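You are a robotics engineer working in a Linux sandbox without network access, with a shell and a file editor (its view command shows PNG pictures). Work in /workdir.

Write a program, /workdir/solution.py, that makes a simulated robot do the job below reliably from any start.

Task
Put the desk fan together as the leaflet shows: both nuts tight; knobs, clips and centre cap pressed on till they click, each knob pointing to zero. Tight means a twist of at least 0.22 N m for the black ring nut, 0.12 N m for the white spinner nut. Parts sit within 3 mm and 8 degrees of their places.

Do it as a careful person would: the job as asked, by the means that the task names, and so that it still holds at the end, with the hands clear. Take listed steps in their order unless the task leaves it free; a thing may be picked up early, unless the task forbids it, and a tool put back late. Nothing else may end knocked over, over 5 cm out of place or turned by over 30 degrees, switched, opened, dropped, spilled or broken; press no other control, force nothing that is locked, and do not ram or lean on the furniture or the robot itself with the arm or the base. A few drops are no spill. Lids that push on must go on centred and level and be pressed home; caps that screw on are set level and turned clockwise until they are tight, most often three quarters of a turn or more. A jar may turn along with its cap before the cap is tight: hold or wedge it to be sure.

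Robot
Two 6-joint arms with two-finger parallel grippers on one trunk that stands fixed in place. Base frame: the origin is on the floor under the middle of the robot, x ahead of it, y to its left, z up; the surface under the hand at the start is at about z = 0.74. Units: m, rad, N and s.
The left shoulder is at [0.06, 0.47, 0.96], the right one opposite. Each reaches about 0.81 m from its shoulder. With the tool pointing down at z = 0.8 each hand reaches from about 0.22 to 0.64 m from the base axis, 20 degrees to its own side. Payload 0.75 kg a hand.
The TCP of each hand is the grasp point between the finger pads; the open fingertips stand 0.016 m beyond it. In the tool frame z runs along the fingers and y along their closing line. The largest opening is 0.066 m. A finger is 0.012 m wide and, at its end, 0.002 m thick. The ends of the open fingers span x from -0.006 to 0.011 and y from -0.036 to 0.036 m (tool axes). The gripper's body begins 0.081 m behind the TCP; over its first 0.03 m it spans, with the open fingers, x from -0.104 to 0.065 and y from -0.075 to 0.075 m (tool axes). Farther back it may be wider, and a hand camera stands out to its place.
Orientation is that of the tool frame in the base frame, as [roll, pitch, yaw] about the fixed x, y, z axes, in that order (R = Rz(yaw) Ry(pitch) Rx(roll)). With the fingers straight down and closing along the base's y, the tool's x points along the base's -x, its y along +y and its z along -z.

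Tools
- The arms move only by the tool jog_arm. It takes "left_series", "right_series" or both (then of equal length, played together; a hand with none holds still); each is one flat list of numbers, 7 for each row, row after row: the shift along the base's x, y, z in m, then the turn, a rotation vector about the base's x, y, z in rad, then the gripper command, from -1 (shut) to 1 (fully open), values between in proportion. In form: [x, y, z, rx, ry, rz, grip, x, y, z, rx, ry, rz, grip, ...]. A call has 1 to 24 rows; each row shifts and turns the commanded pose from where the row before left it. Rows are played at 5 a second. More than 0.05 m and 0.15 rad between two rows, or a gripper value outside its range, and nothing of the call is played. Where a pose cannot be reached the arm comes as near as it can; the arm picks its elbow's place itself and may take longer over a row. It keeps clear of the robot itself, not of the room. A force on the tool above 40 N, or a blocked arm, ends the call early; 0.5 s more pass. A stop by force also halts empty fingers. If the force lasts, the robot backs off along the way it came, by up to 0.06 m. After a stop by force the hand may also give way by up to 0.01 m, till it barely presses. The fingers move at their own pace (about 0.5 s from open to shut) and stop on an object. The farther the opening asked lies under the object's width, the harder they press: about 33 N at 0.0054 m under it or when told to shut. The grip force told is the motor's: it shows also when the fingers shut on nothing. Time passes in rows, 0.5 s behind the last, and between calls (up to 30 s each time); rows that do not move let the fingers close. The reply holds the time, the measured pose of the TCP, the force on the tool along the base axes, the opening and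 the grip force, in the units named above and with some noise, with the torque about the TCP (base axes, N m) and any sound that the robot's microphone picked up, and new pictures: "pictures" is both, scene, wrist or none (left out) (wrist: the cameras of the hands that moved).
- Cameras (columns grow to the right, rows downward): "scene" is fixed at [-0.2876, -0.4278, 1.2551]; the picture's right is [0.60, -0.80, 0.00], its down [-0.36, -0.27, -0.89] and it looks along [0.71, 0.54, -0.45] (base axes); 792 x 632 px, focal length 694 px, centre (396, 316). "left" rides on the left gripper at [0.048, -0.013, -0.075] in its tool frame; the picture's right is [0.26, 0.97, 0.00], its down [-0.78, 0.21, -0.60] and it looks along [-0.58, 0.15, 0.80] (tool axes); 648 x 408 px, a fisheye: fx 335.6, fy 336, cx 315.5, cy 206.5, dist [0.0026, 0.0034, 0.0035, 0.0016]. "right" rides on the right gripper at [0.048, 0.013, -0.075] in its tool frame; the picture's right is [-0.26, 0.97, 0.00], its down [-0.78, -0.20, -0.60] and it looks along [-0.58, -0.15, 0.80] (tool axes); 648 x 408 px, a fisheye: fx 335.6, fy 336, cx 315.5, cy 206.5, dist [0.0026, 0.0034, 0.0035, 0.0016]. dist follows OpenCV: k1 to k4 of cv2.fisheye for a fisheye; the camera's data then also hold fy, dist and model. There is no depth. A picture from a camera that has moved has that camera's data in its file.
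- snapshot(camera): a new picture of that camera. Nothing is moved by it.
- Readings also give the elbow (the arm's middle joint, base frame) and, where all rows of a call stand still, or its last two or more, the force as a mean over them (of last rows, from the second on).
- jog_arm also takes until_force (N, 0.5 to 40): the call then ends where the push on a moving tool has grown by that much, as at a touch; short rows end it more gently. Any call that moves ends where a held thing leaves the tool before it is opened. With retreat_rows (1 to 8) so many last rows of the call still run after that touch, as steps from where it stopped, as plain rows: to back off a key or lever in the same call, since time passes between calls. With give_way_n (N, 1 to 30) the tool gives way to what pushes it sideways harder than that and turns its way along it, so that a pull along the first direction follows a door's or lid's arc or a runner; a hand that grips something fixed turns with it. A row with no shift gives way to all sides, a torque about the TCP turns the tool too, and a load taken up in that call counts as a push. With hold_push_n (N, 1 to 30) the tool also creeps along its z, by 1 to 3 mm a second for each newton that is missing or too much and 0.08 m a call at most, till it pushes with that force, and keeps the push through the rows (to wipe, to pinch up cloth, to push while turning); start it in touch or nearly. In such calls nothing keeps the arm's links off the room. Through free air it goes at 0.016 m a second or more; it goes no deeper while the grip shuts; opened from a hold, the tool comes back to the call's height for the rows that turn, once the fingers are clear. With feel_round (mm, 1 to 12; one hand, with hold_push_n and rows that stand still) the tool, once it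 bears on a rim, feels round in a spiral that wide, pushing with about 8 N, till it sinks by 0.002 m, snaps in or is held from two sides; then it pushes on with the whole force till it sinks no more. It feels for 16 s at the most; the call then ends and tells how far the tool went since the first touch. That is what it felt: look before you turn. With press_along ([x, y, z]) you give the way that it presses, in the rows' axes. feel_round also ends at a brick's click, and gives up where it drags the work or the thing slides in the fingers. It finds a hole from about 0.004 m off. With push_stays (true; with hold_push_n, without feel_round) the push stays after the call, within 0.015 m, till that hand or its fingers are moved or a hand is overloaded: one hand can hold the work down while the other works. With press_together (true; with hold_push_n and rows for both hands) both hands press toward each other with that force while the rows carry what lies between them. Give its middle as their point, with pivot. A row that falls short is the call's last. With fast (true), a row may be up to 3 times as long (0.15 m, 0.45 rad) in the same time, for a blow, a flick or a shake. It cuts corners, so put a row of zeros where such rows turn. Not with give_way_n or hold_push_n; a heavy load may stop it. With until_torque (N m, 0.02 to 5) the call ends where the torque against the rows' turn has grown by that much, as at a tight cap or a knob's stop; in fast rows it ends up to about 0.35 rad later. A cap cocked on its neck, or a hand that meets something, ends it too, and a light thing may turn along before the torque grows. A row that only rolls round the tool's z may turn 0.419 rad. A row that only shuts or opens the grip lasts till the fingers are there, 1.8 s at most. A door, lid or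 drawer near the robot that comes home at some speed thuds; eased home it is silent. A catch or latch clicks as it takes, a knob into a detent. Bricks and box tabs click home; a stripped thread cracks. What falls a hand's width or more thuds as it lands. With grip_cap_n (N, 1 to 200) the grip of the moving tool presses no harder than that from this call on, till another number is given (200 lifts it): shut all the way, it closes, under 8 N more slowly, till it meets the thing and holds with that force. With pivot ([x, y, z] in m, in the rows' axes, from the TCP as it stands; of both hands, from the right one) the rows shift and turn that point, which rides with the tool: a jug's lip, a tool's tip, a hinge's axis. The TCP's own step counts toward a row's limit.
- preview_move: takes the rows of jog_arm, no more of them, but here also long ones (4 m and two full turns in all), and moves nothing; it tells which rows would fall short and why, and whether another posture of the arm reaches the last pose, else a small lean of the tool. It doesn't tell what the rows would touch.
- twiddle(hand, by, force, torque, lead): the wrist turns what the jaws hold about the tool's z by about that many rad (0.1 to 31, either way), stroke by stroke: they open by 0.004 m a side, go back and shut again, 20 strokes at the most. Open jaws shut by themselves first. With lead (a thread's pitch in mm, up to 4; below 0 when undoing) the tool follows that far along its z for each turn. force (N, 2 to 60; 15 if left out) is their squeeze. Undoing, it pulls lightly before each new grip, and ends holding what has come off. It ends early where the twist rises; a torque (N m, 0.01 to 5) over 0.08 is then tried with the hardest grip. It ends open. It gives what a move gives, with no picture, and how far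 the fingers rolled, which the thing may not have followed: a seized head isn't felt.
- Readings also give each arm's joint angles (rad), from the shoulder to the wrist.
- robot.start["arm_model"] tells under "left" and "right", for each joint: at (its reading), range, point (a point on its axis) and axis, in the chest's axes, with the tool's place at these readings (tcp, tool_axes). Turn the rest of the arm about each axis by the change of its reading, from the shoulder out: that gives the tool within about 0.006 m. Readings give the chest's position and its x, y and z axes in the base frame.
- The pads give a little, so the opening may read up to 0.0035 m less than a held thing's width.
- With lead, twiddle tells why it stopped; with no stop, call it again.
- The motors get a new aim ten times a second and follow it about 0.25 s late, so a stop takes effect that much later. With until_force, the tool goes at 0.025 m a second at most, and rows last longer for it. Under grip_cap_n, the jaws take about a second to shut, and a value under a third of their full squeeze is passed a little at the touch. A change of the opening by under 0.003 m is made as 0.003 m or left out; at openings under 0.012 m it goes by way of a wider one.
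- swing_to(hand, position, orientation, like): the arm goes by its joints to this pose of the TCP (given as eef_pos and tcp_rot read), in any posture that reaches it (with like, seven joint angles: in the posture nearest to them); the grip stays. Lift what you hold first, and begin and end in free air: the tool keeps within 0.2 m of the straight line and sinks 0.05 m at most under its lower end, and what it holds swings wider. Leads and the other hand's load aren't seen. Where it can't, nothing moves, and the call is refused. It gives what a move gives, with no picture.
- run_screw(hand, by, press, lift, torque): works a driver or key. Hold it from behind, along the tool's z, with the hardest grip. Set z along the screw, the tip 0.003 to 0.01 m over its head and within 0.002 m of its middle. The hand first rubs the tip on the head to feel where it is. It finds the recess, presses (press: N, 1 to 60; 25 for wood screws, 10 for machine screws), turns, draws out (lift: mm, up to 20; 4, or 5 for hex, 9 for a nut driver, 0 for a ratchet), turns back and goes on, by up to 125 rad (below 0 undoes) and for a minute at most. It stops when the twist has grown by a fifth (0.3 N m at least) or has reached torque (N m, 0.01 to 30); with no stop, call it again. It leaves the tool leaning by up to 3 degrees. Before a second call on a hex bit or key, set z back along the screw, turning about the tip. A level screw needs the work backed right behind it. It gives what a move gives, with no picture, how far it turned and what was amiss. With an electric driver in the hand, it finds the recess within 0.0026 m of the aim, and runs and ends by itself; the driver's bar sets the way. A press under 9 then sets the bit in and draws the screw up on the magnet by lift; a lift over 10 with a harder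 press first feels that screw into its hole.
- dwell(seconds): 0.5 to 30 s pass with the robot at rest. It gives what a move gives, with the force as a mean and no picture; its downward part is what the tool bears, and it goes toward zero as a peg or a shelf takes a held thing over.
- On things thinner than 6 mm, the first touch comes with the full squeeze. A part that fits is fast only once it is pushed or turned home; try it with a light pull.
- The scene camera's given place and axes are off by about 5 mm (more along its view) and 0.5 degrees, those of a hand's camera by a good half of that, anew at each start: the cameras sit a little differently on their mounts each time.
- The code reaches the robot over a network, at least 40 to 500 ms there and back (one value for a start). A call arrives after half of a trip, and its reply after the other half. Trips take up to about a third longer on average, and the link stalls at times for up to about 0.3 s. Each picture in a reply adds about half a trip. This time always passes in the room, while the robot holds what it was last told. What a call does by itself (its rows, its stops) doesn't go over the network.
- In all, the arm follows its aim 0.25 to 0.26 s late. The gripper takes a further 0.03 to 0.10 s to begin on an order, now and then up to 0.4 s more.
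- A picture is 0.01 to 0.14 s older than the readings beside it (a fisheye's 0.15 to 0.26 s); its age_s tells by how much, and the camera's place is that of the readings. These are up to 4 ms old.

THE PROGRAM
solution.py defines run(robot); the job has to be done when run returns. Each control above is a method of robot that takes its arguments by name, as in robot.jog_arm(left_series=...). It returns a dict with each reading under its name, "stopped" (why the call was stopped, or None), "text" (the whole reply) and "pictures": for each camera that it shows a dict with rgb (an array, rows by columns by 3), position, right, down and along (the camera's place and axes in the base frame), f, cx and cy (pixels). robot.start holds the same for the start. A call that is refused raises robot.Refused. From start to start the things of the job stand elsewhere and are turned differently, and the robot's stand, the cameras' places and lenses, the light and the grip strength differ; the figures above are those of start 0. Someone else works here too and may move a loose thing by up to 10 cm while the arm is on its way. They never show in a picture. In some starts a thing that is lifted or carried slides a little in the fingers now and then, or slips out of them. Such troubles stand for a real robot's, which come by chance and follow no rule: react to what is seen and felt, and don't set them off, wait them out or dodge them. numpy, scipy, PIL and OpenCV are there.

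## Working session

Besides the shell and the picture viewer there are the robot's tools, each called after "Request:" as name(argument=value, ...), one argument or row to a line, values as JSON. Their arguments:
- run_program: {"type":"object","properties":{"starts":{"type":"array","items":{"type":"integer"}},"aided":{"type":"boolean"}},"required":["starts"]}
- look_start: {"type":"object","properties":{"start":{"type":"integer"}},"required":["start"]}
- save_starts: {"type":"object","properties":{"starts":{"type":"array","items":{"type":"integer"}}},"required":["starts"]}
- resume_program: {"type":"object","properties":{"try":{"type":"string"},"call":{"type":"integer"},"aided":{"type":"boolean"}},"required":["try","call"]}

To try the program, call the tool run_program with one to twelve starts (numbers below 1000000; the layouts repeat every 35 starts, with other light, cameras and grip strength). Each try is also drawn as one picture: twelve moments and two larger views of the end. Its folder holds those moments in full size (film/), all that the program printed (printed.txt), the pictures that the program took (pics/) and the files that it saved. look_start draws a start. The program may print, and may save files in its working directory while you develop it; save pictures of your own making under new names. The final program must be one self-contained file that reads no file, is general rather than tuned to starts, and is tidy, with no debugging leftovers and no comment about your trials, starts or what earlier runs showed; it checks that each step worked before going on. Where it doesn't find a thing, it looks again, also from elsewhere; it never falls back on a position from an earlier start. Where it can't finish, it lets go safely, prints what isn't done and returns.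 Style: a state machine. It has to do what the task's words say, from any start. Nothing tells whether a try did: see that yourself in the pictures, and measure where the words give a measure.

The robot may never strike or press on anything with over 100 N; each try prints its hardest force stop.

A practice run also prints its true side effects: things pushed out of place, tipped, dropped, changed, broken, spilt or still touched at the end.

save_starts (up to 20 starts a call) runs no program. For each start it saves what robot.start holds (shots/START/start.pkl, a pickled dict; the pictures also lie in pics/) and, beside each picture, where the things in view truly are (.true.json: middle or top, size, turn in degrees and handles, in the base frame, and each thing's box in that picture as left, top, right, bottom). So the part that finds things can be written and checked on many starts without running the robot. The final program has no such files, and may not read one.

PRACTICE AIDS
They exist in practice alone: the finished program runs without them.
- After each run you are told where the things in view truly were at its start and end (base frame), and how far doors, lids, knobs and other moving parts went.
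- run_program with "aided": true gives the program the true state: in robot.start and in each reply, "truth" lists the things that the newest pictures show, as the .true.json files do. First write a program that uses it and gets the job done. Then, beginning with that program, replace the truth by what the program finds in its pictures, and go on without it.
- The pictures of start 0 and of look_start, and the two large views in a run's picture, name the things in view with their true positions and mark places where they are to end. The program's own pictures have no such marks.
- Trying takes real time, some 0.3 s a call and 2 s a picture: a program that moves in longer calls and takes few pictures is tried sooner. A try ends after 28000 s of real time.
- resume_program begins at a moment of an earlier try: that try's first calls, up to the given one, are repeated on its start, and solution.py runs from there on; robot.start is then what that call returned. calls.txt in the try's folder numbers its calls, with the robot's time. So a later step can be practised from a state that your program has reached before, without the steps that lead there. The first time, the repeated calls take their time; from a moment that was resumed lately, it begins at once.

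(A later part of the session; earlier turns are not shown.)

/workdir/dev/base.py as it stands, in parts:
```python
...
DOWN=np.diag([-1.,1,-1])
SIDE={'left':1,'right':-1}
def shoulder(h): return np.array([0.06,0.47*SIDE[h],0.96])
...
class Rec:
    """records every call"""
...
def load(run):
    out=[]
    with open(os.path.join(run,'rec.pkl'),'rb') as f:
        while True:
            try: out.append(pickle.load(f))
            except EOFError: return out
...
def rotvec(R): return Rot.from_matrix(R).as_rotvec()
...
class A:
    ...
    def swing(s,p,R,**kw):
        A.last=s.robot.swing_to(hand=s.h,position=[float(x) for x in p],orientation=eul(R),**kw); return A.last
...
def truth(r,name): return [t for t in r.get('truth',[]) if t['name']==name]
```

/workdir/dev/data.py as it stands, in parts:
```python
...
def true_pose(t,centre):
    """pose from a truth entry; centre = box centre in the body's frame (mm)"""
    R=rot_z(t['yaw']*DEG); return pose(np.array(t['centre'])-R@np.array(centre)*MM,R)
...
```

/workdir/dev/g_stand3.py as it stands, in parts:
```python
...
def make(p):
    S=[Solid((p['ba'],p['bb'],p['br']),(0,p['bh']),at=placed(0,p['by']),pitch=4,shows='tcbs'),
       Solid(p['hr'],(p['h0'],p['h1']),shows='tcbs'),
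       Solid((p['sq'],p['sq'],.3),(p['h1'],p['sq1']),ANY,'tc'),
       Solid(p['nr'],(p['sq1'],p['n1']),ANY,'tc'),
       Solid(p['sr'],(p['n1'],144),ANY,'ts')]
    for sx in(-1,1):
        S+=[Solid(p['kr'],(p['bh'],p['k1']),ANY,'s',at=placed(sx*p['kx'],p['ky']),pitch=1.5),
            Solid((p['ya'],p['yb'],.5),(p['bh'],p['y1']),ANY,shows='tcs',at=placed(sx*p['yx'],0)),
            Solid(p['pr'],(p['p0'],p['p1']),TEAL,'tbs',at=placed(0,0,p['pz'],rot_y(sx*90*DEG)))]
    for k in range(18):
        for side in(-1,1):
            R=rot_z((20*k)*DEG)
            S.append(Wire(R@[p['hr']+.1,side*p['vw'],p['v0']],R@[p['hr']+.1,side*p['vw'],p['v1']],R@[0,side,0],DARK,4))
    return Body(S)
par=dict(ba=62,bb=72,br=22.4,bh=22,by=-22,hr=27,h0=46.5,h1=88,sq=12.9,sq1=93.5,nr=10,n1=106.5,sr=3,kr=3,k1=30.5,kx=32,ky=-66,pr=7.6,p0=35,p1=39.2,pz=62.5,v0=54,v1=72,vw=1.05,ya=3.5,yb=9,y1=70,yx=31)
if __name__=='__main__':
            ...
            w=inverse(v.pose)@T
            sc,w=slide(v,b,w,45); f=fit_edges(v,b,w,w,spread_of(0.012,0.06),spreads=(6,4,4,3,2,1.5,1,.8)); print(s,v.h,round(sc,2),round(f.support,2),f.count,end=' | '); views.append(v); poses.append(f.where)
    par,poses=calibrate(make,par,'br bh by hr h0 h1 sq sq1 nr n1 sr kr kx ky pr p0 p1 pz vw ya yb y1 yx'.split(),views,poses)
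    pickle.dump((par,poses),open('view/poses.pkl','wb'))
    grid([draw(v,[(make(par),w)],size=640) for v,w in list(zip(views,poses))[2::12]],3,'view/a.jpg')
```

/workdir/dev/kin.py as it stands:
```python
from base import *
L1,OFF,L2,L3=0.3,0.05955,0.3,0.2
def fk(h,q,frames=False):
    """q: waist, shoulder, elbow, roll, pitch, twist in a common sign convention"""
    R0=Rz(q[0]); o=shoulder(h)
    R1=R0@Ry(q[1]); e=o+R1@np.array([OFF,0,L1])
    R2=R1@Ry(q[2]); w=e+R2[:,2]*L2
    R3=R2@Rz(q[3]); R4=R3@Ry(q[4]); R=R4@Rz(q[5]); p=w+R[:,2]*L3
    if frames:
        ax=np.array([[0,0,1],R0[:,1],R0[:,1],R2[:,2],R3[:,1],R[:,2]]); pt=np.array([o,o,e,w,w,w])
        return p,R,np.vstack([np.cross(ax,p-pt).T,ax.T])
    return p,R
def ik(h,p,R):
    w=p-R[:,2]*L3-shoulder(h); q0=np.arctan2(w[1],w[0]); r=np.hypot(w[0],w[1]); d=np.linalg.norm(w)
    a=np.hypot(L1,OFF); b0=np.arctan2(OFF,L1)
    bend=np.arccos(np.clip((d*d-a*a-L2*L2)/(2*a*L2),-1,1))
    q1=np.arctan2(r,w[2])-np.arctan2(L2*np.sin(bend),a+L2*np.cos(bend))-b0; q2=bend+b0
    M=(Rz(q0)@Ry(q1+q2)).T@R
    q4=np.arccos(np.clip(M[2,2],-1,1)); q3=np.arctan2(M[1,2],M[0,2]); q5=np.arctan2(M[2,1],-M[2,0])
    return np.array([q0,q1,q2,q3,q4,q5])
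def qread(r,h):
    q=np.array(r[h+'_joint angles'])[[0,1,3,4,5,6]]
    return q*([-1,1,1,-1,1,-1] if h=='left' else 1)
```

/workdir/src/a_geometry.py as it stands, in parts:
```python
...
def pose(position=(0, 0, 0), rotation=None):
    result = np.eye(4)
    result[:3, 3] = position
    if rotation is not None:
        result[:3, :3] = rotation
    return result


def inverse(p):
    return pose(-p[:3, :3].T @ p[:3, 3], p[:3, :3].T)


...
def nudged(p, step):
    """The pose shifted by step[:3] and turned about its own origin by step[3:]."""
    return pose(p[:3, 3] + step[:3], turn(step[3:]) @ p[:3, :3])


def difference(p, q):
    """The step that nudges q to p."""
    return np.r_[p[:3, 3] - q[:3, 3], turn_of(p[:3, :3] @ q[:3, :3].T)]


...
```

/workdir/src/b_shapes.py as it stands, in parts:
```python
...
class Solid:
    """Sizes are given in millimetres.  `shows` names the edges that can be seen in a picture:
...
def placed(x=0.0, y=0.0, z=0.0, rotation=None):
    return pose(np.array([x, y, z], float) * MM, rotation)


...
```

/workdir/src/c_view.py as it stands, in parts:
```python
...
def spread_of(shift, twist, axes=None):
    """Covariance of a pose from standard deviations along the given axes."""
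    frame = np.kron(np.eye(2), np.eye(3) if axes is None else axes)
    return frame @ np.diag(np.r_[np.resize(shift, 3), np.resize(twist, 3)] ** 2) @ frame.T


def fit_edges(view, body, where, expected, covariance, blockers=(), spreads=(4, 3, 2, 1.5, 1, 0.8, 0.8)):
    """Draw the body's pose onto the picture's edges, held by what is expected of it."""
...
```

View /workdir/view/a.jpg

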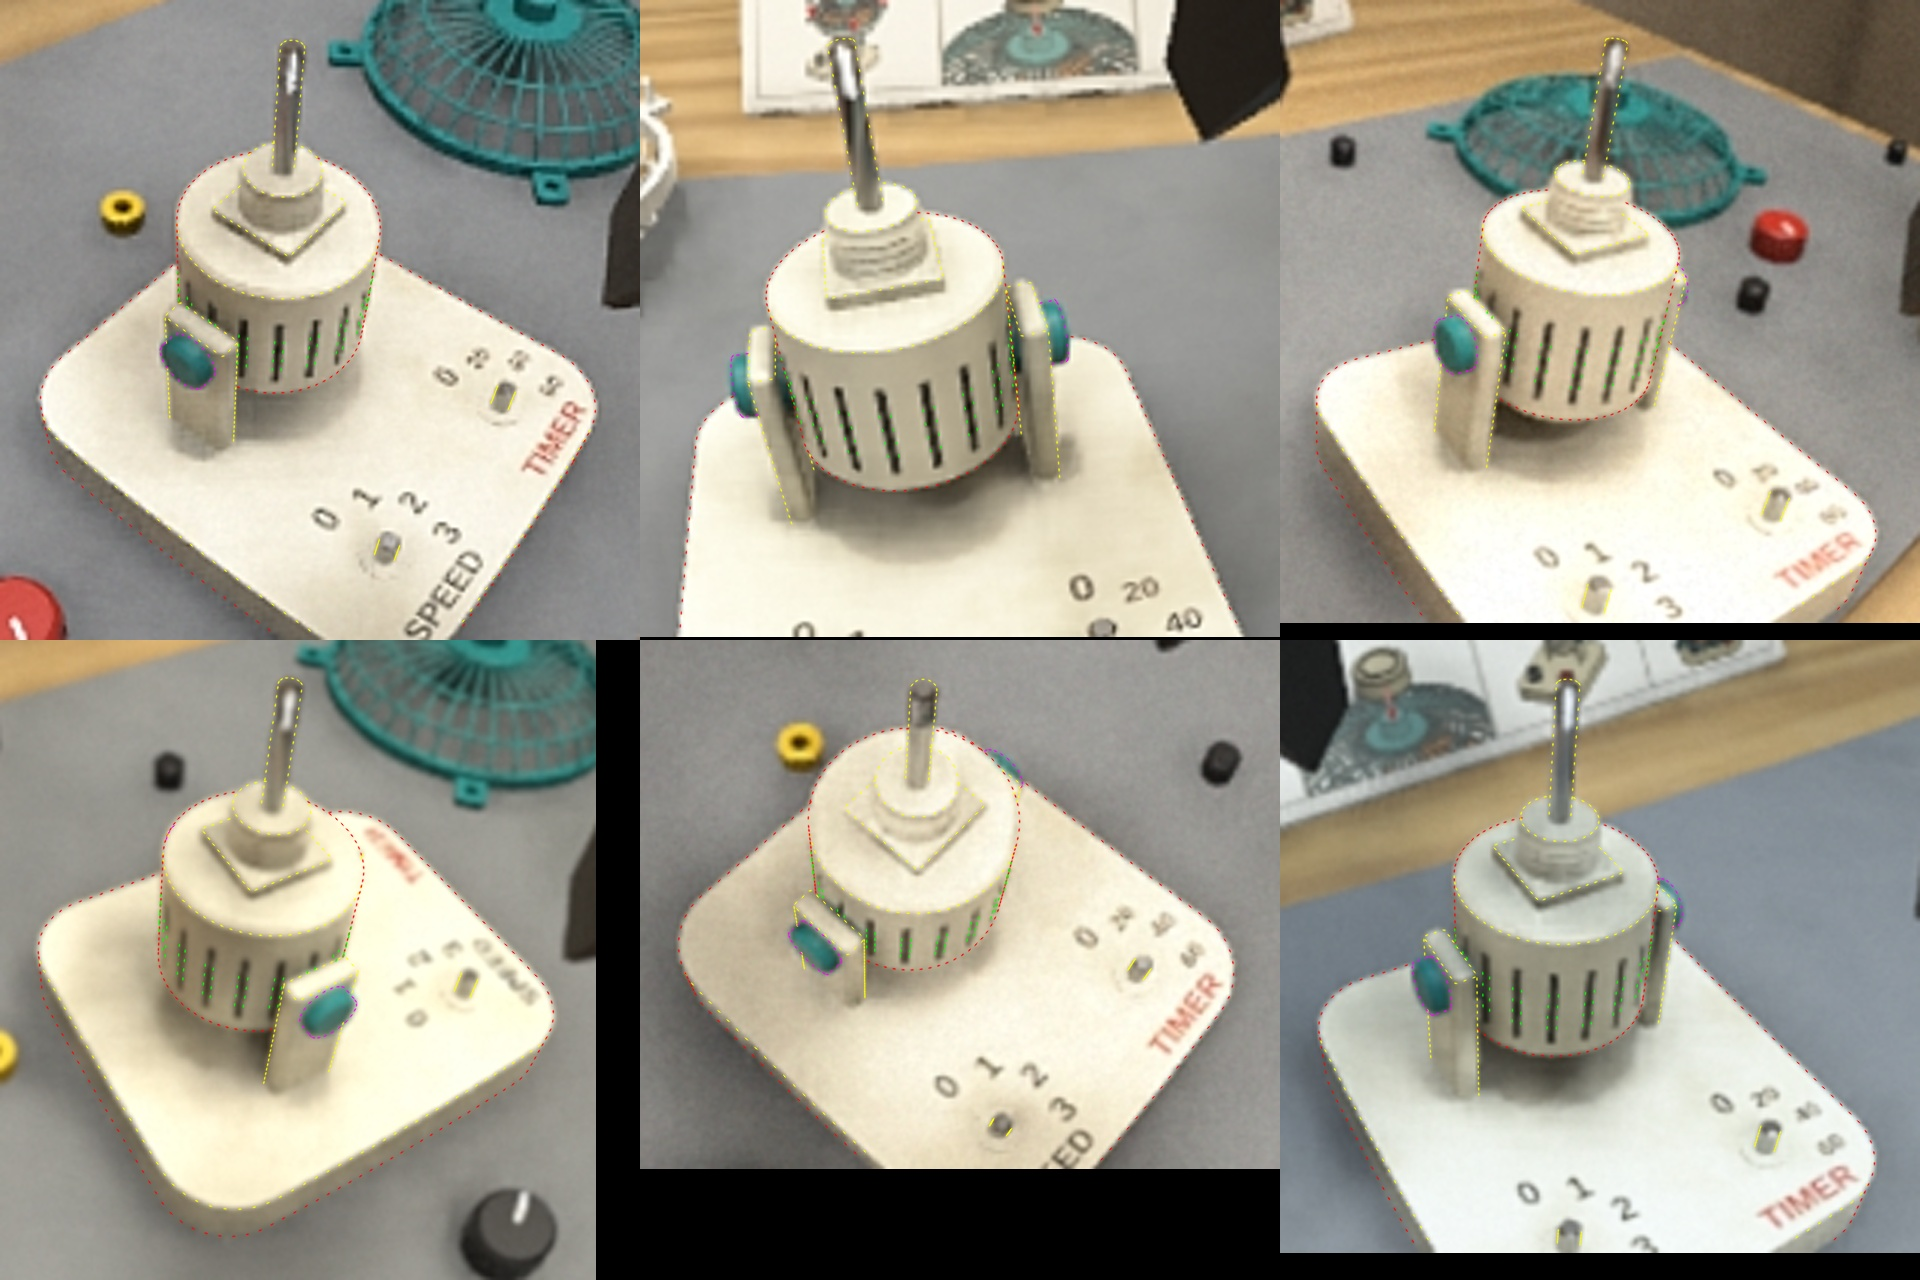

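```bash
cd /workdir && python3 - <<'E'
s=open('dev/g_stand3.py').read()
s=s.replace("Solid((p['ba'],p['bb'],p['br']),(0,p['bh']),at=placed(0,p['by']),pitch=4,shows='tcbs'),","Solid((p['ba'],p['bb'],p['br']),(p['b0'],p['bh']),at=placed(0,p['by']),pitch=4,shows='tc'),\n       Solid((62,72,22.4),(p['b0'],18),ANY,at=placed(0,p['by']),pitch=6,shows='b'),")
s=s.replace("(p['n1'],144)","(p['n1'],p['s1'])").replace("par=dict(ba=62","par=dict(b0=2,s1=143.5,ba=62").replace("'br bh by","'b0 s1 ba bb br bh by").replace("Solid((62,72,22.4),(p['b0'],18),ANY,at=placed(0,p['by'])","Solid((62,72,22.4),(p['b0'],18),ANY,at=placed(0,-22)").replace("b0 s1 ba bb br bh by hr h0 h1","b0 s1 ba bb br bh by hr h0").replace("print(s,v.h,round(sc,2),round(f.support,2),f.count,end=' | '); ","")
s=s.replace("    pickle.dump((par,poses)","    fits=[fit_edges(v,make(par),w,w,spread_of(0.01,0.1),spreads=(1,.8,.8)) for v,w in zip(views,poses)]\n    pickle.dump([(v.run,v.h,v.q,v.tool,v.mount,f.where,f.covariance) for v,f in zip(views,fits)],open('view/obs.pkl','wb'))\n    pickle.dump((par,poses)")
open('dev/g_stand3.py','w').write(s)
E
python3 dev/g_stand3.py | tail -1
cat > dev/ba1.py <<'E'
from data import *
obs=pickle.load(open('view/obs.pkl','rb'))
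print('sd pose',np.median([np.sqrt(np.diag(o[6]))*[1e3,1e3,1e3,57,57,57] for o in obs],0))
def torque(h,q):
    """gravity torque per joint for rough link masses"""
    p,R,J=kin.fk(h,q,True)
    o=shoulder(h); R0=Rz(q[0]); R1=R0@Ry(q[1]); e=o+R1@np.array([kin.OFF,0,kin.L1]); w=p-R[:,2]*0.2
    ax=J[3:].T; pts=[o,o,e,w,w,w]; ms=[(1,0.8,o+(e-o)*0.7),(2,0.75,(e+w)/2),(4,0.25,w+R[:,2]*0.05),(5,0.65,p-R[:,2]*0.11-R[:,0]*0.015)]
    return np.array([sum(ax[j]@np.cross(c-pts[j],[0,0,-9.81*m]) for k,m,c in ms if k>=j) for j in range(6)])
for run in sorted({o[0] for o in obs}):
    T=truth(load(run)[0][2],'desk fan stand')[0]; S=true_pose(T,(0,-22,72)); S[2,3]=0.748
    for h in SIDE:
        O=[o for o in obs if o[0]==run and o[1]==h]
        print(run,h,'fk err',np.abs([kin.fk(h,o[2])[0]-o[3][:3,3] for o in O]).max()*1e3)
        E=np.array([difference(S@inverse(o[5])@inverse(o[4]),o[3]) for o in O]); print('  raw mean',E.mean(0)*[1e3,1e3,1e3,57.3,57.3,57.3],'sd',E.std(0)*[1e3,1e3,1e3,57.3,57.3,57.3])
        for model in(0,1,2):
            def res(x):
                out=[x[:6]/0.04,x[6:8]/0.001,x[8:9]/0.01,x[9:15]/(0.02 if model else 1e-6),x[15:18]/(0.003 if model>1 else 1e-6)]; ee=[]
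                Sx=nudged(S,np.r_[x[6:8],0,0,0,x[8]])
                for o in O:
                    q=kin.ik(h,o[3][:3,3],o[3][:3,:3])
                    p,R=kin.fk(h,q+x[:6]+x[9:15]*torque(h,q)); C=pose(p,R)@pose(x[15:18])@o[4]
                    d=difference(inverse(C)@Sx,o[5]); L=np.linalg.cholesky(np.linalg.inv(o[6]+spread_of(0.0003,0.002)))
                    out.append(L.T@d); ee.append(difference(Sx@inverse(o[5])@inverse(o[4])@pose(-x[15:18]),pose(p,R)))
                res.e=np.array(ee); return np.concatenate(out)
            s=least_squares(res,np.zeros(18),x_scale=0.01); res(s.x)
            print('  ',model,'off',s.x[:6]/DEG,'comp',s.x[9:15]/DEG if model else '',s.x[15:]*1e3 if model>1 else '','rms',np.sqrt((res.e**2).mean(0))*[1e3,1e3,1e3,57.3,57.3,57.3],round(s.cost))
E
python3 dev/ba1.py
```

```text
b0=1.05(0.96), s1=144.57(0.29), ba=62.29(0.30), bb=72.34(0.35), br=22.61(0.16), bh=20.92(0.33), by=-22.11(0.12), hr=26.96(0.13), h0=45.99(0.21), sq=12.60(0.07), sq1=93.32(0.06), nr=9.94(0.06), n1=106.67(0.10), sr=2.78(0.02), kr=2.85(0.03), kx=32.10(0.17), ky=-66.06(0.33), pr=7.57(0.05), p0=34.70(0.18), p1=39.17(0.20), pz=62.67(0.14), vw=1.21(0.02), ya=3.19(0.03), yb=9.90(0.06), y1=71.44(0.10), yx=31.37(0.15)
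sd pose [0.124 0.188 0.342 0.152 0.168 0.093]
runs/007_start14 left fk err 0.6905106324424648
  raw mean [ 4.741  6.75   1.018  1.209  1.741 -0.562] sd [3.231 1.49  2.37  1.008 0.546 0.896]
   0 off [ 0.98  -0.293  0.18  -1.73   1.811  1.658] comp   rms [1.218 1.175 1.483 0.432 0.435 0.192] 69
   1 off [ 0.994 -0.642 -0.09  -1.814  1.877  1.783] comp [0.    0.017 0.118 0.794 0.369 0.031]  rms [1.121 0.865 1.081 0.323 0.327 0.227] 48
   2 off [ 0.937  0.232 -1.328 -1.811  2.031  1.755] comp [ 0.    -0.018  0.318  0.611  0.014  0.015] [-0.538  0.645 -3.   ] rms [1.254 0.55  0.725 0.194 0.269 0.259] 36
runs/007_start14 right fk err 0.5166308081179238
  raw mean [-1.05   0.088  2.037  0.842  0.498 -5.859] sd [0.292 0.394 0.42  0.495 0.82  0.147]
   0 off [-0.134 -0.403  0.321  0.772 -0.371  6.228] comp   rms [0.273 0.31  0.544 0.12  0.086 0.08 ] 19
   1 off [-0.158 -0.853 -0.743  0.763 -0.325  5.927] comp [-0.     0.056  0.265  1.012  0.59  -0.014]  rms [0.238 0.34  0.226 0.078 0.084 0.089] 11
   2 off [-0.17  -0.847 -0.507  0.767 -0.268  5.95 ] comp [ 0.     0.059  0.177  0.747  0.683 -0.018] [0.274 0.107 0.244] rms [0.249 0.275 0.241 0.075 0.079 0.088] 10
runs/007_start24 left fk err 1.1868637797216586
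  raw mean [-0.532 -4.378  1.938  1.135 -1.897 -2.156] sd [1.172 2.389 2.58  0.261 0.311 0.647]
   0 off [-0.981  0.154 -0.468  2.021 -0.646  0.875] comp   rms [0.969 0.561 0.739 0.162 0.317 0.153] 30
   1 off [-0.972  0.055 -0.357  1.925 -0.499  1.015] comp [ 0.     0.01  -0.05   0.6    0.368  0.022]  rms [0.844 0.267 0.477 0.089 0.22  0.186] 17
   2 off [-0.839 -0.314 -0.028  1.899 -0.722  1.058] comp [-0.     0.031 -0.026  0.566  0.537  0.013] [-0.707 -1.285 -0.367] rms [0.674 0.286 0.38  0.081 0.172 0.144] 13
runs/007_start24 right fk err 0.7709638030284349
  raw mean [ 1.48  -2.831 -0.697 -1.916  0.081  2.086] sd [1.148 1.294 1.215 0.599 0.38  0.341]
   0 off [-0.397 -0.186  0.411  0.219  0.946 -3.022] comp   rms [0.729 1.366 1.42  0.478 0.376 0.188] 60
   1 off [-0.341 -0.824  0.916  0.146  0.861 -2.843] comp [-0.     0.057 -0.099  0.559  0.911  0.036]  rms [0.725 0.989 1.004 0.323 0.278 0.201] 37
   2 off [-0.304  0.392 -0.898  0.09   0.981 -2.731] comp [ 0.    -0.002  0.211  0.661  0.697  0.027] [-2.386 -0.316 -3.142] rms [0.739 0.763 0.628 0.211 0.178 0.236] 24
runs/007_start28 left fk err 1.0659541688300411
  raw mean [ 2.371  7.55  -0.039  1.074  2.609  2.083] sd [3.484 2.27  2.444 0.347 0.72  0.892]
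   0 off [ 1.089 -0.044  0.134 -1.3    2.344 -1.304] comp   rms [0.416 1.006 0.941 0.34  0.177 0.046] 39
   1 off [ 1.073 -0.053  0.983 -1.308  2.487 -1.311] comp [-0.     0.01  -0.278  0.323  0.645  0.049]  rms [0.249 0.792 0.799 0.265 0.122 0.078] 28
   2 off [ 1.027  0.443 -0.043 -1.309  2.541 -1.262] comp [ 0.    -0.012 -0.065  0.285  0.255  0.028] [-0.348  0.542 -1.802] rms [0.42  0.767 0.64  0.225 0.134 0.099] 22
runs/007_start28 right fk err 1.1622907871107202
  raw mean [-1.016  1.779  1.703 -0.664 -1.388  3.15 ] sd [0.945 0.256 0.869 0.514 0.318 0.133]
   0 off [ 0.405 -0.342  0.45  -0.681 -0.658 -2.778] comp   rms [0.76  1.05  1.103 0.352 0.248 0.149] 36
   1 off [ 0.395 -0.739  0.659 -0.626 -0.647 -2.889] comp [-0.     0.03  -0.005  0.503  0.172 -0.008]  rms [0.678 0.953 0.9   0.294 0.208 0.138] 28
   2 off [ 0.367  0.059 -0.428 -0.618 -0.559 -2.903] comp [-0.     0.004  0.16   0.09  -0.13  -0.031] [-0.151  0.153 -2.991] rms [0.544 0.791 0.662 0.219 0.182 0.128] 19
runs/007_start7 left fk err 0.7138702789590834
  raw mean [ 1.628  0.768 -1.982  2.241 -0.254  1.206] sd [1.393 1.378 1.933 1.114 0.54  0.624]
   0 off [-0.411 -0.131  0.543  2.515  0.73  -2.478] comp   rms [0.465 1.32  1.236 0.429 0.246 0.104] 70
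   1 off [-0.403 -0.156  0.372  2.423  0.854 -2.332] comp [ 0.     0.009 -0.007  0.559  0.633  0.054]  rms [0.419 1.046 0.934 0.323 0.152 0.127] 44
   2 off [-0.503  0.744 -0.922  2.453  1.007 -2.379] comp [ 0.    -0.033  0.196  0.554  0.333  0.041] [-0.831  1.138 -2.293] rms [0.649 0.669 0.727 0.212 0.146 0.163] 33
runs/007_start7 right fk err 0.936756575151243
  raw mean [ 3.848 -4.633  1.058 -0.317  1.849 -2.056] sd [1.188 0.726 0.911 0.307 0.66  0.328]
   0 off [-0.387 -0.533  0.543  0.119  1.021  2.821] comp   rms [1.398 0.902 1.262 0.337 0.471 0.13 ] 83
   1 off [-0.371 -0.782  0.403  0.09   1.083  2.835] comp [-0.     0.023  0.053  0.57   0.234  0.058]  rms [1.31  0.756 1.026 0.28  0.424 0.151] 76
   2 off [-0.541  0.119 -0.91   0.197  1.219  2.854] comp [ 0.    -0.011  0.266  0.276 -0.01   0.025] [-0.071  1.412 -3.202] rms [0.89  0.599 0.624 0.198 0.253 0.163] 47
```

```bash
cd /workdir && cat > dev/ba2.py <<'E'
from data import *
import sys
exec(open('dev/ba1.py').read().split("for run in sorted")[0].split('\n',1)[1])
runs=sorted({o[0] for o in obs}); Ss=[]
for run in runs:
    T=truth(load(run)[0][2],'desk fan stand')[0]; S=true_pose(T,(0,-22,72)); S[2,3]=0.748; Ss.append(S)
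pre=[]
for o in obs:
    q=kin.ik(o[1],o[3][:3,3],o[3][:3,:3]); pre.append((runs.index(o[0]),o[1],q,torque(o[1],q),np.linalg.cholesky(np.linalg.inv(o[6]+spread_of(0.0003,0.002))).T,o))
def fit(comp,back,tool,perarm=0):
    def res(x):
        G=x[:16]; out=[G[:6]/(0.03 if comp else 1e-6),G[6:12]/(0.02 if back else 1e-6),G[12:15]/(0.004 if tool else 1e-6),G[15:]/0.001]; ee=[]
        X=x[16:16+4*3].reshape(4,3); Y=x[28:76].reshape(8,6); Z=x[76:].reshape(8,3); out+=[(X/[.0007,.0007,.01]).ravel(),Y.ravel()/0.05,Z.ravel()/(perarm or 1e-6)]
        for k,h,q,tq,L,o in pre:
            Sx=nudged(Ss[k],np.r_[X[k,:2],G[15],0,0,X[k,2]]); a=2*k+(h=='right')
            p,R=kin.fk(h,q+Y[a]+G[:6]*tq+G[6:12]*np.tanh(tq/0.03)*[0,0,0,1,1,1]); t=G[12:15]+Z[a]; C=pose(p,R)@pose(t)@o[4]
            out.append(L@difference(inverse(C)@Sx,o[5])); ee.append(difference(Sx@inverse(o[5])@inverse(o[4])@pose(-t),pose(p,R)))
        res.e=np.array(ee); return np.concatenate(out)
    s=least_squares(res,np.zeros(100),x_scale=0.01,max_nfev=6); res(s.x); x=s.x
    print('comp',x[:6]/DEG,'back',x[9:12]/DEG,'tool',x[12:16]*1e3,'rms',np.sqrt((res.e**2).mean(0))*[1e3,1e3,1e3,57.3,57.3,57.3],round(s.cost))
    if perarm: print(x[76:].reshape(8,3)*1e3)
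    return x,res.e
fit(1,0,1); fit(0,1,1); x,e=fit(1,1,1); print(x[28:76].reshape(8,6)/DEG); fit(1,1,1,0.002)
for (k,h,q,tq,L,o),ee in list(zip(pre,e))[:27]: print(k,h,q.round(2),tq[1:].round(2),(ee*[1e3,1e3,1e3,57.3,57.3,57.3]).round(1))
E
time python3 dev/ba2.py
```

```text
sd pose [0.124 0.188 0.342 0.152 0.168 0.093]
comp [ 0.    -0.011  0.056  0.686  0.496  0.029] back [ 0. -0.  0.] tool [ 0.067  0.248  1.796 -6.141] rms [0.666 0.588 0.507 0.153 0.17  0.154] 233
comp [ 0. -0.  0.  0.  0. -0.] back [ 0.11   0.075 -0.282] tool [-0.14   0.295 -0.32  -3.413] rms [0.767 0.689 0.595 0.203 0.203 0.154] 260
comp [ 0.    -0.011  0.055  0.419  0.494 -0.001] back [ 0.087  0.009 -0.015] tool [-0.238  0.261  1.575 -5.861] rms [0.655 0.597 0.485 0.154 0.163 0.153] 224
[[ 1.132  0.197 -0.043 -1.771  1.605  1.89 ]
 [-0.098  0.119  0.169  0.74  -0.76   5.33 ]
 [-1.083  0.748 -0.836  1.91  -0.785  1.072]
 [-0.587  0.347  0.076  0.193  0.774 -2.945]
 [ 1.141  0.524 -0.186 -1.351  2.154 -1.078]
 [ 0.494  0.18   0.218 -0.598 -0.915 -3.029]
 [-0.686  0.581  0.007  2.378  0.596 -2.228]
 [-0.12   0.07   0.232  0.146  0.764  2.757]]
comp [ 0.    -0.013  0.067  0.468  0.443  0.01 ] back [0.076 0.022 0.148] tool [-0.448  0.208  0.992 -5.191] rms [0.596 0.452 0.486 0.131 0.142 0.156] 185
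[[ 0.204  0.129 -0.597]
 [ 0.589 -0.424  1.42 ]
 [-0.11  -1.15   0.962]
 [-0.872 -0.946 -1.405]
 [-0.203  0.374  0.208]
 [-0.168 -0.109  0.054]
 [ 0.398  1.246 -0.162]
 [ 0.05   0.933 -0.232]]
3 left [-0.81  0.46  1.14 -0.19  1.38  0.84] [ 7.95  3.93  0.2   0.17 -0.  ] [-0.7 -1.2  0.6  0.2 -0.1  0.1]
3 left [-1.01  0.27  1.55  0.03  0.96 -0.07] [ 6.96  3.96 -0.02  0.33  0.  ] [-0.5 -0.5 -0.2  0.1 -0.1  0.1]
3 left [-1.02  0.24  1.56  0.03  0.99 -0.08] [ 6.76  3.98 -0.02  0.33  0.  ] [-0.4 -0.2  0.   0.1 -0.1 -0.1]
3 left [-1.    0.31  1.65  0.04  0.71 -0.07] [ 7.07  3.87 -0.02  0.4   0.  ] [-0.2 -0.6 -0.1  0.1  0.  -0. ]
3 left [-1.35  0.23  1.95  1.07  0.64 -1.6 ] [ 6.19  3.46 -0.34 -0.02  0.  ] [-0.1  0.5  0.1 -0.1 -0.  -0.1]
3 left [-0.5   0.65  1.14 -0.69  1.41  1.7 ] [ 8.62  3.65  0.5  -0.08 -0.  ] [ 0.2 -1.5  1.6  0.4 -0.1  0. ]
3 left [-0.67  0.8   0.57 -0.33  1.77  1.47] [ 9.26  3.68  0.31  0.02 -0.  ] [-0.5 -1.4  0.7  0.4 -0.2  0.1]
3 left [-1.02  0.17  1.8   0.05  0.7  -0.1 ] [ 6.23  3.87 -0.03  0.41  0.  ] [ 0.1  0.2 -0.3  0.2 -0.1 -0. ]
3 left [-1.03  0.05  2.08  0.16  0.32 -0.21] [ 5.32  3.7  -0.03  0.51 -0.  ] [ 0.5 -0.2  0.3  0.1  0.2 -0.1]
3 right [ 1.12  0.81  0.6  -0.22  1.7   1.3 ] [ 9.35  3.75  0.24  0.05 -0.  ] [ 1.2  0.3  0.2  0.1  0.1 -0. ]
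3 right [ 0.66  0.03  1.96  0.49  0.8  -0.98] [ 5.26  3.75 -0.26  0.23  0.  ] [-0.1 -0.5  0.2  0.1  0.1 -0.1]
3 right [ 0.95  0.41  1.37 -0.01  1.15  0.04] [ 7.68  3.91  0.01  0.24 -0.  ] [ 1.3 -0.6  0.3  0.1  0.3  0.2]
3 right [ 0.97  0.09  1.91 -0.05  0.68  0.1 ] [ 5.69  3.81  0.03  0.4  -0.  ] [ 0.8 -0.1 -0.  -0.1  0.2  0.1]
3 right [ 1.   -0.06  2.2  -0.17  0.34  0.23] [4.56 3.68 0.04 0.5  0.  ] [ 0.7  0.2  0.2 -0.1  0.1  0.3]
3 right [ 1.25  0.25  1.81 -0.68  0.76  1.26] [ 6.5   3.64  0.32  0.14 -0.  ] [ 0.9  0.2  0.  -0.2  0.2 -0. ]
3 right [ 0.97  0.07  2.09 -0.12  0.32  0.17] [ 5.37  3.62  0.03  0.5  -0.  ] [ 0.5  0.6  1.1 -0.   0.4  0.2]
3 right [ 0.87  0.73  0.73 -0.    1.7  -1.34] [ 9.06  3.74 -0.09  0.01  0.  ] [ 1.4 -0.7  0.2  0.   0.4 -0.2]
3 right [ 0.97  0.05  2.09 -0.13  0.34  0.17] [ 5.28  3.64  0.03  0.49 -0.  ] [ 1.2  0.   0.4 -0.2  0.3  0.2]
0 left [-0.87  0.51  1.06 -0.19  1.41  0.83] [ 8.22  3.93  0.2   0.18 -0.  ] [ 1.1  0.5 -0.  -0.1  0.2 -0.2]
0 left [-1.07  0.31  1.49  0.02  0.97 -0.06] [ 7.21  3.98 -0.02  0.34  0.  ] [ 1.2  0.2  0.4  0.1  0.2 -0.1]
0 left [-1.07  0.28  1.5   0.03  1.02 -0.08] [ 7.03  4.   -0.02  0.33  0.  ] [ 0.8  0.3  0.3  0.1  0.2 -0.1]
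0 left [-1.06  0.34  1.59  0.03  0.73 -0.07] [ 7.32  3.91 -0.02  0.4   0.  ] [ 0.9  0.1  0.3  0.   0.2 -0.2]
0 left [-1.38  0.26  1.91  1.05  0.63 -1.56] [ 6.41  3.5  -0.33  0.    0.  ] [ 1.6 -0.1  0.3  0.1  0.3  0. ]
0 left [-0.56  0.7   1.06 -0.69  1.43  1.67] [ 8.85  3.68  0.5  -0.06 -0.  ] [ 0.1  0.8  0.4  0.1 -0.1  0.2]
0 left [-1.07  0.21  1.73  0.05  0.72 -0.09] [ 6.52  3.91 -0.03  0.41  0.  ] [ 1.  -0.1  0.3  0.   0.2 -0.2]
0 left [-1.09  0.09  2.03  0.17  0.34 -0.23] [ 5.59  3.73 -0.04  0.5   0.  ] [ 1.2 -0.3  0.8  0.1  0.3 -0.4]
0 left [-1.09  0.09  2.03  0.14  0.35 -0.19] [ 5.61  3.71 -0.03  0.5  -0.  ] [ 0.7 -0.5  1.2  0.2  0.3 -0.3]
real	0m42.162s
user	0m43.789s
sys	0m0.175s
```

```bash
cd /workdir && cat > solution.py <<'E'
import sys; sys.path.insert(0,'/workdir/dev')
from base import *
from kin import *
def run(robot):
    robot=Rec(robot)
    arms={h:A(robot,h) for h in SIDE}
    C={}
    for h,a in arms.items():
        p=np.array([0.42,0.25*SIDE[h],0.96]); a.swing(p,DOWN); C[h]=(p,DOWN)
    rng=np.random.default_rng(0)
    def go(targets,n=1,still=1):
        ser={}
        for h,q in targets.items():
            rows=[]; q0=ik(h,*C[h])
            for k in range(1,n+1):
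                p,R=fk(h,q0+(q-q0)*k/n); rows+=[*map(float,p-C[h][0]),*map(float,rotvec(R@C[h][1].T)),1.0]; C[h]=(p,R)
            ser[h+'_series']=rows+[0,0,0,0,0,0,1.0]*still
        robot.tag={h:ik(h,*C[h]) for h in SIDE}
        r=robot.jog_arm(**ser)
        if r['stopped']: print(r['text'])
    for base in ([0.42,0.25,0.96],[0.36,0.12,0.97],[0.55,0.35,0.93]):
        Q={h:ik(h,np.array(base)*[1,SIDE[h],1],DOWN) for h in SIDE}
        go(Q,8,3)
        for sgn in(1,-1,1):
            for k in range(9):
                Q={h:Q[h]+sgn*np.array([0.002,0.005,0.004,0.004,0.003,0.004]) for h in SIDE}; go(Q,1,1 if k%2 else 3)
        for k in range(12):
            Q={h:Q[h]+rng.normal(size=6)*0.015 for h in SIDE}; go(Q,2,2)
E
```

```text
(no output)
```

Request:
run_program(
  starts=[7,14],
  aided=true,
)

```text
start 7: the program ran to its end; ended at 173 s after 122 calls; force stops 0; side effects: none; picture: runs/008_start7/film.png
truly, at the start (base frame, m): desk fan stand middle [0.389, -0.029, 0.82], turned -77.0 degrees; small white guard middle [0.56, 0.174, 0.772], turned -78.0 degrees; hub spacer middle [0.505, -0.031, 0.752], turned 63.0 degrees; small orange propeller middle [0.356, 0.171, 0.758], turned -90.0 degrees; small teal guard middle [0.479, -0.233, 0.77], turned 3.0 degrees; black speed knob middle [0.308, 0.354, 0.753], turned 61.0 degrees; red timer knob middle [0.384, 0.083, 0.756], turned 82.0 degrees; black ring nut middle [0.553, 0.338, 0.753], turned 46.0 degrees; white spinner nut middle [0.432, 0.344, 0.755], turned 139.0 degrees; rim clip middle [0.55, -0.335, 0.754], turned -104.0 degrees; rim clip middle [0.349, -0.237, 0.754], turned 76.0 degrees; rim clip middle [0.395, -0.443, 0.746], turned 27.0 degrees; rim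 clip middle [0.272, -0.313, 0.754], turned 94.0 degrees; centre cap middle [0.321, -0.298, 0.755], turned -138.0 degrees; grey work board middle [0.447, -0.043, 0.744], turned -90.0 degrees
truly, at the end (base frame, m): desk fan stand middle [0.389, -0.029, 0.82], turned -77.0 degrees; small white guard middle [0.56, 0.174, 0.772], turned -78.0 degrees; hub spacer middle [0.505, -0.031, 0.752], turned 63.0 degrees; small orange propeller middle [0.356, 0.171, 0.758], turned -90.0 degrees; small teal guard middle [0.479, -0.233, 0.77], turned 3.0 degrees; black speed knob middle [0.308, 0.354, 0.753], turned 61.0 degrees; red timer knob middle [0.384, 0.083, 0.756], turned 82.0 degrees; black ring nut middle [0.553, 0.338, 0.753], turned 46.0 degrees; white spinner nut middle [0.432, 0.344, 0.755], turned 139.0 degrees; rim clip middle [0.55, -0.335, 0.754], turned -104.0 degrees; rim clip middle [0.349, -0.237, 0.754], turned 76.0 degrees; rim clip middle [0.395, -0.443, 0.746], turned 27.0 degrees; rim clip middle [0.272, -0.313, 0.754], turned 94.0 degrees; centre cap middle [0.321, -0.298, 0.755], turned -138.0 degrees; red plug middle [0.543, 0.483, 0.746], turned 90.0 degrees; purple lead middle [0.662, 0.44, 0.743]

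start 14: the program ran to its end; ended at 194 s after 122 calls; force stops 0; side effects: none; picture: runs/008_start14/film.png
truly, at the start (base frame, m): desk fan stand middle [0.368, -0.05, 0.82], turned -99.0 degrees; small white guard middle [0.543, 0.172, 0.772], turned -90.0 degrees; hub spacer middle [0.442, 0.335, 0.752], turned 35.0 degrees; small orange propeller middle [0.336, 0.131, 0.758], turned 113.0 degrees; small teal guard middle [0.542, -0.238, 0.77], turned -90.0 degrees; black speed knob middle [0.634, 0.032, 0.756], turned -92.0 degrees; red timer knob middle [0.429, -0.242, 0.756], turned 57.0 degrees; black ring nut middle [0.628, 0.35, 0.753], turned -92.0 degrees; white spinner nut middle [0.408, 0.29, 0.755], turned 11.0 degrees; rim clip middle [0.505, 0.055, 0.754], turned 98.0 degrees; rim clip middle [0.446, -0.402, 0.754], turned -76.0 degrees; rim clip middle [0.407, -0.191, 0.754], turned -16.0 degrees; rim clip middle [0.597, -0.114, 0.754], turned 99.0 degrees; centre cap middle [0.331, -0.246, 0.755], turned 85.0 degrees; grey work board middle [0.463, -0.032, 0.744], turned -90.0 degrees
truly, at the end (base frame, m): desk fan stand middle [0.371, -0.052, 0.82], turned -97.0 degrees; small white guard middle [0.543, 0.172, 0.772], turned -90.0 degrees; hub spacer middle [0.442, 0.335, 0.752], turned 35.0 degrees; small orange propeller middle [0.336, 0.131, 0.758], turned 113.0 degrees; small teal guard middle [0.542, -0.238, 0.77], turned -90.0 degrees; black speed knob middle [0.634, 0.032, 0.756], turned -92.0 degrees; red timer knob middle [0.429, -0.242, 0.756], turned 57.0 degrees; black ring nut middle [0.628, 0.35, 0.753], turned -92.0 degrees; white spinner nut middle [0.408, 0.29, 0.755], turned 11.0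 degrees; rim clip middle [0.505, 0.055, 0.754], turned 98.0 degrees; rim clip middle [0.446, -0.402, 0.754], turned -76.0 degrees; rim clip middle [0.407, -0.191, 0.754], turned -16.0 degrees; rim clip middle [0.597, -0.114, 0.754], turned 99.0 degrees; centre cap middle [0.331, -0.246, 0.755], turned 85.0 degrees; purple plug middle [0.543, 0.441, 0.746], turned 90.0 degrees; red plug middle [0.543, 0.483, 0.746], turned 90.0 degrees
```

```bash
cd /workdir && cat dev/plot.py && cat > dev/id1.py <<'E'
from data import *
from plot import *
for run in('runs/008_start7','runs/008_start14'):
  R=load(run)
  for h in SIDE:
    rows=[(t[h],kin.qread(r,h),np.r_[r[h+'_contact_force'],r[h+'_torque']],r['time_s']) for n,kw,r,t in R if n=='jog_arm']
    c=np.array([x[0] for x in rows]); q=np.array([x[1] for x in rows]); 
    tau=np.array([kin.fk(h,x[1],True)[2].T@x[2] for x in rows])
    e=c-q
    if run.endswith('7') and h=='left':
        for i in list(range(0,40))+list(range(80,108,2)): print(i,round(rows[i][3],1),(c[i]-c[i//40*40])[1].round(3),(e[i]*1e3).round(0),tau[i].round(2))
    out=[]
    for j in range(6):
        X=np.c_[e[:,j],np.eye(3)[np.arange(len(e))//40]]; b=np.linalg.lstsq(X,tau[:,j],rcond=None)[0]
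        out.append(f'k={-b[0]:.0f} sag={np.round(-b[1:]/b[0]*1e3,1)} rms={np.std(tau[:,j]-X@b):.2f}')
    print(run,h); print('\n'.join(out))
E
python3 dev/id1.py
```

```text
import numpy as np, cv2
COL=[(200,60,0),(0,0,220),(0,150,0),(150,0,150),(0,140,200),(90,90,90),(0,0,0),(200,200,0)]
def plot(series,w=900,h=220,title='',xs=None,dots=False):
    im=np.full((h,w,3),255,np.uint8)
    series=[np.asarray(s,float) for s in series]
    xs=[np.arange(len(s)) for s in series] if xs is None else [np.asarray(x,float) for x in xs]
    lo=min(np.nanmin(s) for s in series); hi=max(np.nanmax(s) for s in series)+1e-12
    x0=min(x.min() for x in xs); x1=max(x.max() for x in xs)+1e-12
    X=lambda x:60+(x-x0)/(x1-x0)*(w-70); Y=lambda y:h-18-(y-lo)/(hi-lo)*(h-34)
    for y in np.linspace(lo,hi,5): cv2.line(im,(60,int(Y(y))),(w,int(Y(y))),(225,225,225)); cv2.putText(im,f'{y:.4g}',(0,int(Y(y))+4),0,0.38,(0,0,0))
    for x in np.linspace(x0,x1,6): cv2.putText(im,f'{x:.4g}',(int(X(x))-20,h-3),0,0.38,(0,0,0))
    if lo<0<hi: cv2.line(im,(60,int(Y(0))),(w,int(Y(0))),(150,150,150))
    for k,(x,s) in enumerate(zip(xs,series)):
        P=np.c_[X(x),Y(s)]; P=P[np.isfinite(P).all(1)].astype(np.int32)
        if dots:
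            for p in P: cv2.circle(im,tuple(map(int,p)),2,COL[k%8],-1)
        else: cv2.polylines(im,[P],False,COL[k%8],1,cv2.LINE_AA)
    cv2.putText(im,title,(70,11),0,0.45,(0,0,0)); return im
0 5.7 0.0 [ -1. -27.  -5.   2.   3.  -4.] [-0.04  0.35 -2.2   0.02 -1.63 -0.01]
1 7.2 0.005 [  1. -22.  -3.   6.  -0.   0.] [ 0.02  0.02 -1.36 -0.09 -1.13 -0.07]
2 8.3 0.01 [  3. -17.  -4.   1.   3.   4.] [-0.09 -0.48 -2.08 -0.08 -1.2   0.01]
3 9.8 0.015 [  0. -12.  -3.   5.   5.   4.] [ 0.22 -0.76 -1.3   0.05 -0.39 -0.03]
4 10.9 0.02 [ 2. -7. -1.  2.  2.  1.] [ 0.07 -0.96 -0.93 -0.06 -0.34 -0.01]
5 12.4 0.025 [ 4. -9.  1.  1. -0.  5.] [-0.01 -0.36 -0.05 -0.1   0.05 -0.05]
6 13.5 0.03 [ 1. -4. -2.  5.  3. -3.] [-0.02 -1.19 -1.08 -0.02 -0.02  0.01]
7 15.0 0.035 [ 3. -6. -0.  4.  1.  1.] [-0.08 -1.01 -0.71 -0.14 -0.15 -0.03]
8 16.1 0.04 [ 3. -4. -1.  4.  2.  5.] [-0.14 -1.18 -1.   -0.2  -0.26 -0.04]
9 17.6 0.045 [ 3. -6. -0.  3.  2.  4.] [ 0.01 -1.08 -1.3  -0.07 -0.51 -0.02]
10 19.1 0.04 [  1. -11.  -6.  -1.  -1.  -2.] [-0.   -0.84 -1.11 -0.06 -0.23 -0.03]
11 20.1 0.035 [ -1. -16. -10.  -2.  -3.  -6.] [0.16 0.25 0.67 0.18 0.37 0.03]
12 21.6 0.03 [ -1. -21. -12.  -2.  -2.   0.] [0.11 1.03 0.93 0.14 0.2  0.  ]
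13 22.7 0.025 [  0. -26. -16.  -6.  -3.  -2.] [ 0.31  1.5   0.74  0.19 -0.12  0.03]
14 24.2 0.02 [ -2. -29. -17.  -3.  -1.  -4.] [-0.23  1.89  0.79 -0.02 -0.39  0.02]
15 25.3 0.015 [ -2. -31. -16.  -0.  -4.  -6.] [-0.16  1.81  1.08 -0.08  0.    0.01]
16 26.8 0.01 [ -4. -25. -18.   1.   2.  -5.] [ 0.31  1.84  0.89  0.11 -0.45 -0.04]
17 27.9 0.005 [ -2. -30. -17.  -3.  -1.  -6.] [-0.34  1.51  0.8  -0.12 -0.06  0.03]
18 29.4 0.0 [ -1. -30. -15.   0.   1.  -3.] [-0.02  1.47 -0.13 -0.01 -0.67  0.02]
19 30.9 0.005 [  1. -24. -11.   1.   6.   1.] [-0.08  0.85 -0.73 -0.13 -0.98 -0.02]
20 32.0 0.01 [  1. -19.  -7.   3.   2.  -3.] [ 0.17  0.7  -0.23 -0.   -0.66 -0.04]
21 33.5 0.015 [  0. -14.  -5.   7.   6.  -3.] [ 0.09 -0.52 -1.65 -0.1  -0.78 -0.02]
22 34.6 0.02 [ 2. -9. -1.  4.  1.  1.] [-0.6  -0.78 -0.57 -0.42 -0.1  -0.07]
23 36.1 0.025 [ 0. -4. -4.  1.  4. -2.] [ 0.25 -1.25 -1.41  0.15 -0.39  0.01]
24 37.2 0.03 [ 1. -4. -4.  1.  3.  2.] [ 0.17 -0.91 -0.44 -0.    0.   -0.02]
25 38.7 0.035 [ 1. -6. -5.  5.  6. -3.] [-0.39 -0.4   0.54 -0.2   0.44 -0.03]
26 39.8 0.04 [ 1. -4. -3.  2.  6.  0.] [ 0.13 -0.87 -0.64  0.04 -0.15 -0.02]
27 41.3 0.045 [ 1. -6. -0.  3. -0.  2.] [-0.3  -0.91 -0.8  -0.24 -0.13 -0.04]
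28 42.8 0.043 [ 2. -8. -2.  5.  0. -1.] [ 0.39 -0.91 -1.22  0.12 -0.25 -0.04]
29 44.3 0.04 [ -2. -11. -15.  -3.  -1.  -2.] [-0.04  0.83  1.95  0.07  1.05  0.04]
30 45.8 0.041 [  2. -10. -13.  -3.  -3.  -1.] [-0.03  0.32  2.11  0.04  1.45  0.01]
31 47.3 0.039 [ -3. -12.  -6.   2.   1.  -1.] [ 0.04 -0.21 -0.93 -0.08 -0.43 -0.04]
32 48.8 0.059 [ 3. -3. -3. -4.  2. -0.] [-0.37 -1.15 -1.   -0.06 -0.14  0.01]
33 50.3 0.041 [ -3. -20.  -2.  -2.   4.  -5.] [-0.22 -0.21 -2.12 -0.02 -1.53 -0.01]
34 51.8 0.032 [  5. -26.  -6.  -8.   2.   5.] [-0.16  0.38 -2.9   0.03 -2.1   0.04]
35 53.3 0.042 [ -5. -16.  -3.   9.   0.   1.] [ 0.09 -0.53 -2.15 -0.07 -1.08 -0.05]
36 54.8 0.033 [ -0. -25. -12.  -3.  -1.   0.] [-0.28  1.49  0.88 -0.05 -0.15 -0.01]
37 56.2 0.039 [ -1. -19. -12.  -1.  -2.   3.] [0.1  1.28 1.53 0.16 0.47 0.01]
38 57.7 0.051 [  1.  -7. -11.  -1.   2.  -5.] [ 0.17 -0.18  0.21  0.17  0.38  0.01]
39 59.2 0.071 [  2.  -5. -11.   3.   7.   4.] [ 0.15 -0.16  1.19 -0.06  0.78 -0.06]
80 118.8 0.0 [ -1.  -3. -24.  -3.   4.   3.] [-0.12  0.95  3.09  0.03  2.26  0.01]
82 121.4 0.01 [  3.  -4. -14.  -1.   6.   4.] [ 0.14 -0.58  0.41 -0.03  0.62  0.  ]
84 124.2 0.02 [ 4. -2. -8.  2.  5.  1.] [-0.16 -1.2  -1.11 -0.16 -0.35 -0.05]
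86 126.7 0.03 [  4.  -3. -10.   3.   6.  -0.] [ 0.27 -1.53 -1.57  0.01 -0.43 -0.04]
88 129.3 0.04 [ 1. -2. -6.  4.  5.  3.] [ 0.02 -1.63 -1.23  0.04 -0.2  -0.02]
90 132.3 0.04 [ -1. -10.  -9.  -3.  -2.  -2.] [-0.17  0.98  2.97 -0.04  1.85  0.04]
92 134.9 0.03 [ -3. -20.  -8.  -2.  -4.  -5.] [-0.28  0.87  1.99 -0.05  1.11  0.01]
94 137.5 0.02 [ -0. -30. -15.   2.  -0.  -1.] [-0.11  1.02 -0.16 -0.14 -0.62  0.01]
96 140.1 0.01 [ -0. -35. -14.  -1.  -2.  -2.] [-0.04  1.13 -0.54 -0.09 -0.89  0.01]
98 142.7 0.0 [ -1. -36. -13.  -2.  -3.  -1.] [ 0.38  1.72  0.07  0.09 -0.75 -0.01]
100 145.3 0.01 [  3. -25.  -7.   5.   3.   7.] [ 0.03 -0.73 -2.88 -0.06 -1.99 -0.03]
102 147.9 0.02 [  4. -15.  -6.   2.   2.   5.] [-0.14 -0.6  -0.97 -0.13 -0.6  -0.03]
104 150.6 0.03 [ 2. -5. -8.  0.  3. -0.] [-0.07 -0.53  0.22 -0.05  0.33  0.05]
106 153.2 0.04 [ 5. -3. -7.  1.  5.  1.] [-0.46 -1.   -0.68 -0.26 -0.13 -0.01]
runs/008_start7 left
k=17 sag=[-0.2 -1.1 -3.2] rms=0.23
k=73 sag=[-14.2 -15.  -15.1] rms=0.71
k=148 sag=[-9.8 -8.4 -8.9] rms=1.10
k=18 sag=[-0.5 -0.5 -2.2] rms=0.11
k=14 sag=[-18.4 -14.2   1.8] rms=0.86
k=3 sag=[-4.4 -1.  -1.2] rms=0.03
runs/008_start7 right
k=22 sag=[ 1.1 -0.5 -1.2] rms=0.24
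k=70 sag=[-13.3 -13.  -14.2] rms=0.66
k=182 sag=[-6.2 -6.  -5.9] rms=0.91
k=21 sag=[-0.1  0.2  0.7] rms=0.11
k=11 sag=[-5.5 17.6  6.3] rms=0.85
k=3 sag=[2.3 1.3 1. ] rms=0.03
runs/008_start14 left
k=31 sag=[ 0.9 -0.9 -0.6] rms=0.23
k=53 sag=[-13.4 -13.3 -11.4] rms=0.61
k=139 sag=[-9.3 -9.5 -6.3] rms=1.03
k=17 sag=[ 0.7 -2.  -1.6] rms=0.11
k=-29 sag=[ 9.5  4.9 -1.9] rms=0.84
k=1 sag=[-5.3  3.6  2.7] rms=0.03
runs/008_start14 right
k=27 sag=[-0.8  2.7 -0.6] rms=0.24
k=75 sag=[-14.9 -12.1 -16.6] rms=0.71
k=182 sag=[-5.6 -4.5 -8. ] rms=0.85
k=17 sag=[-1.7  0.8  0.1] rms=0.11
k=44 sag=[0.1 5.6 3.5] rms=0.84
k=2 sag=[-3.1 -2.6  2.5] rms=0.03
```

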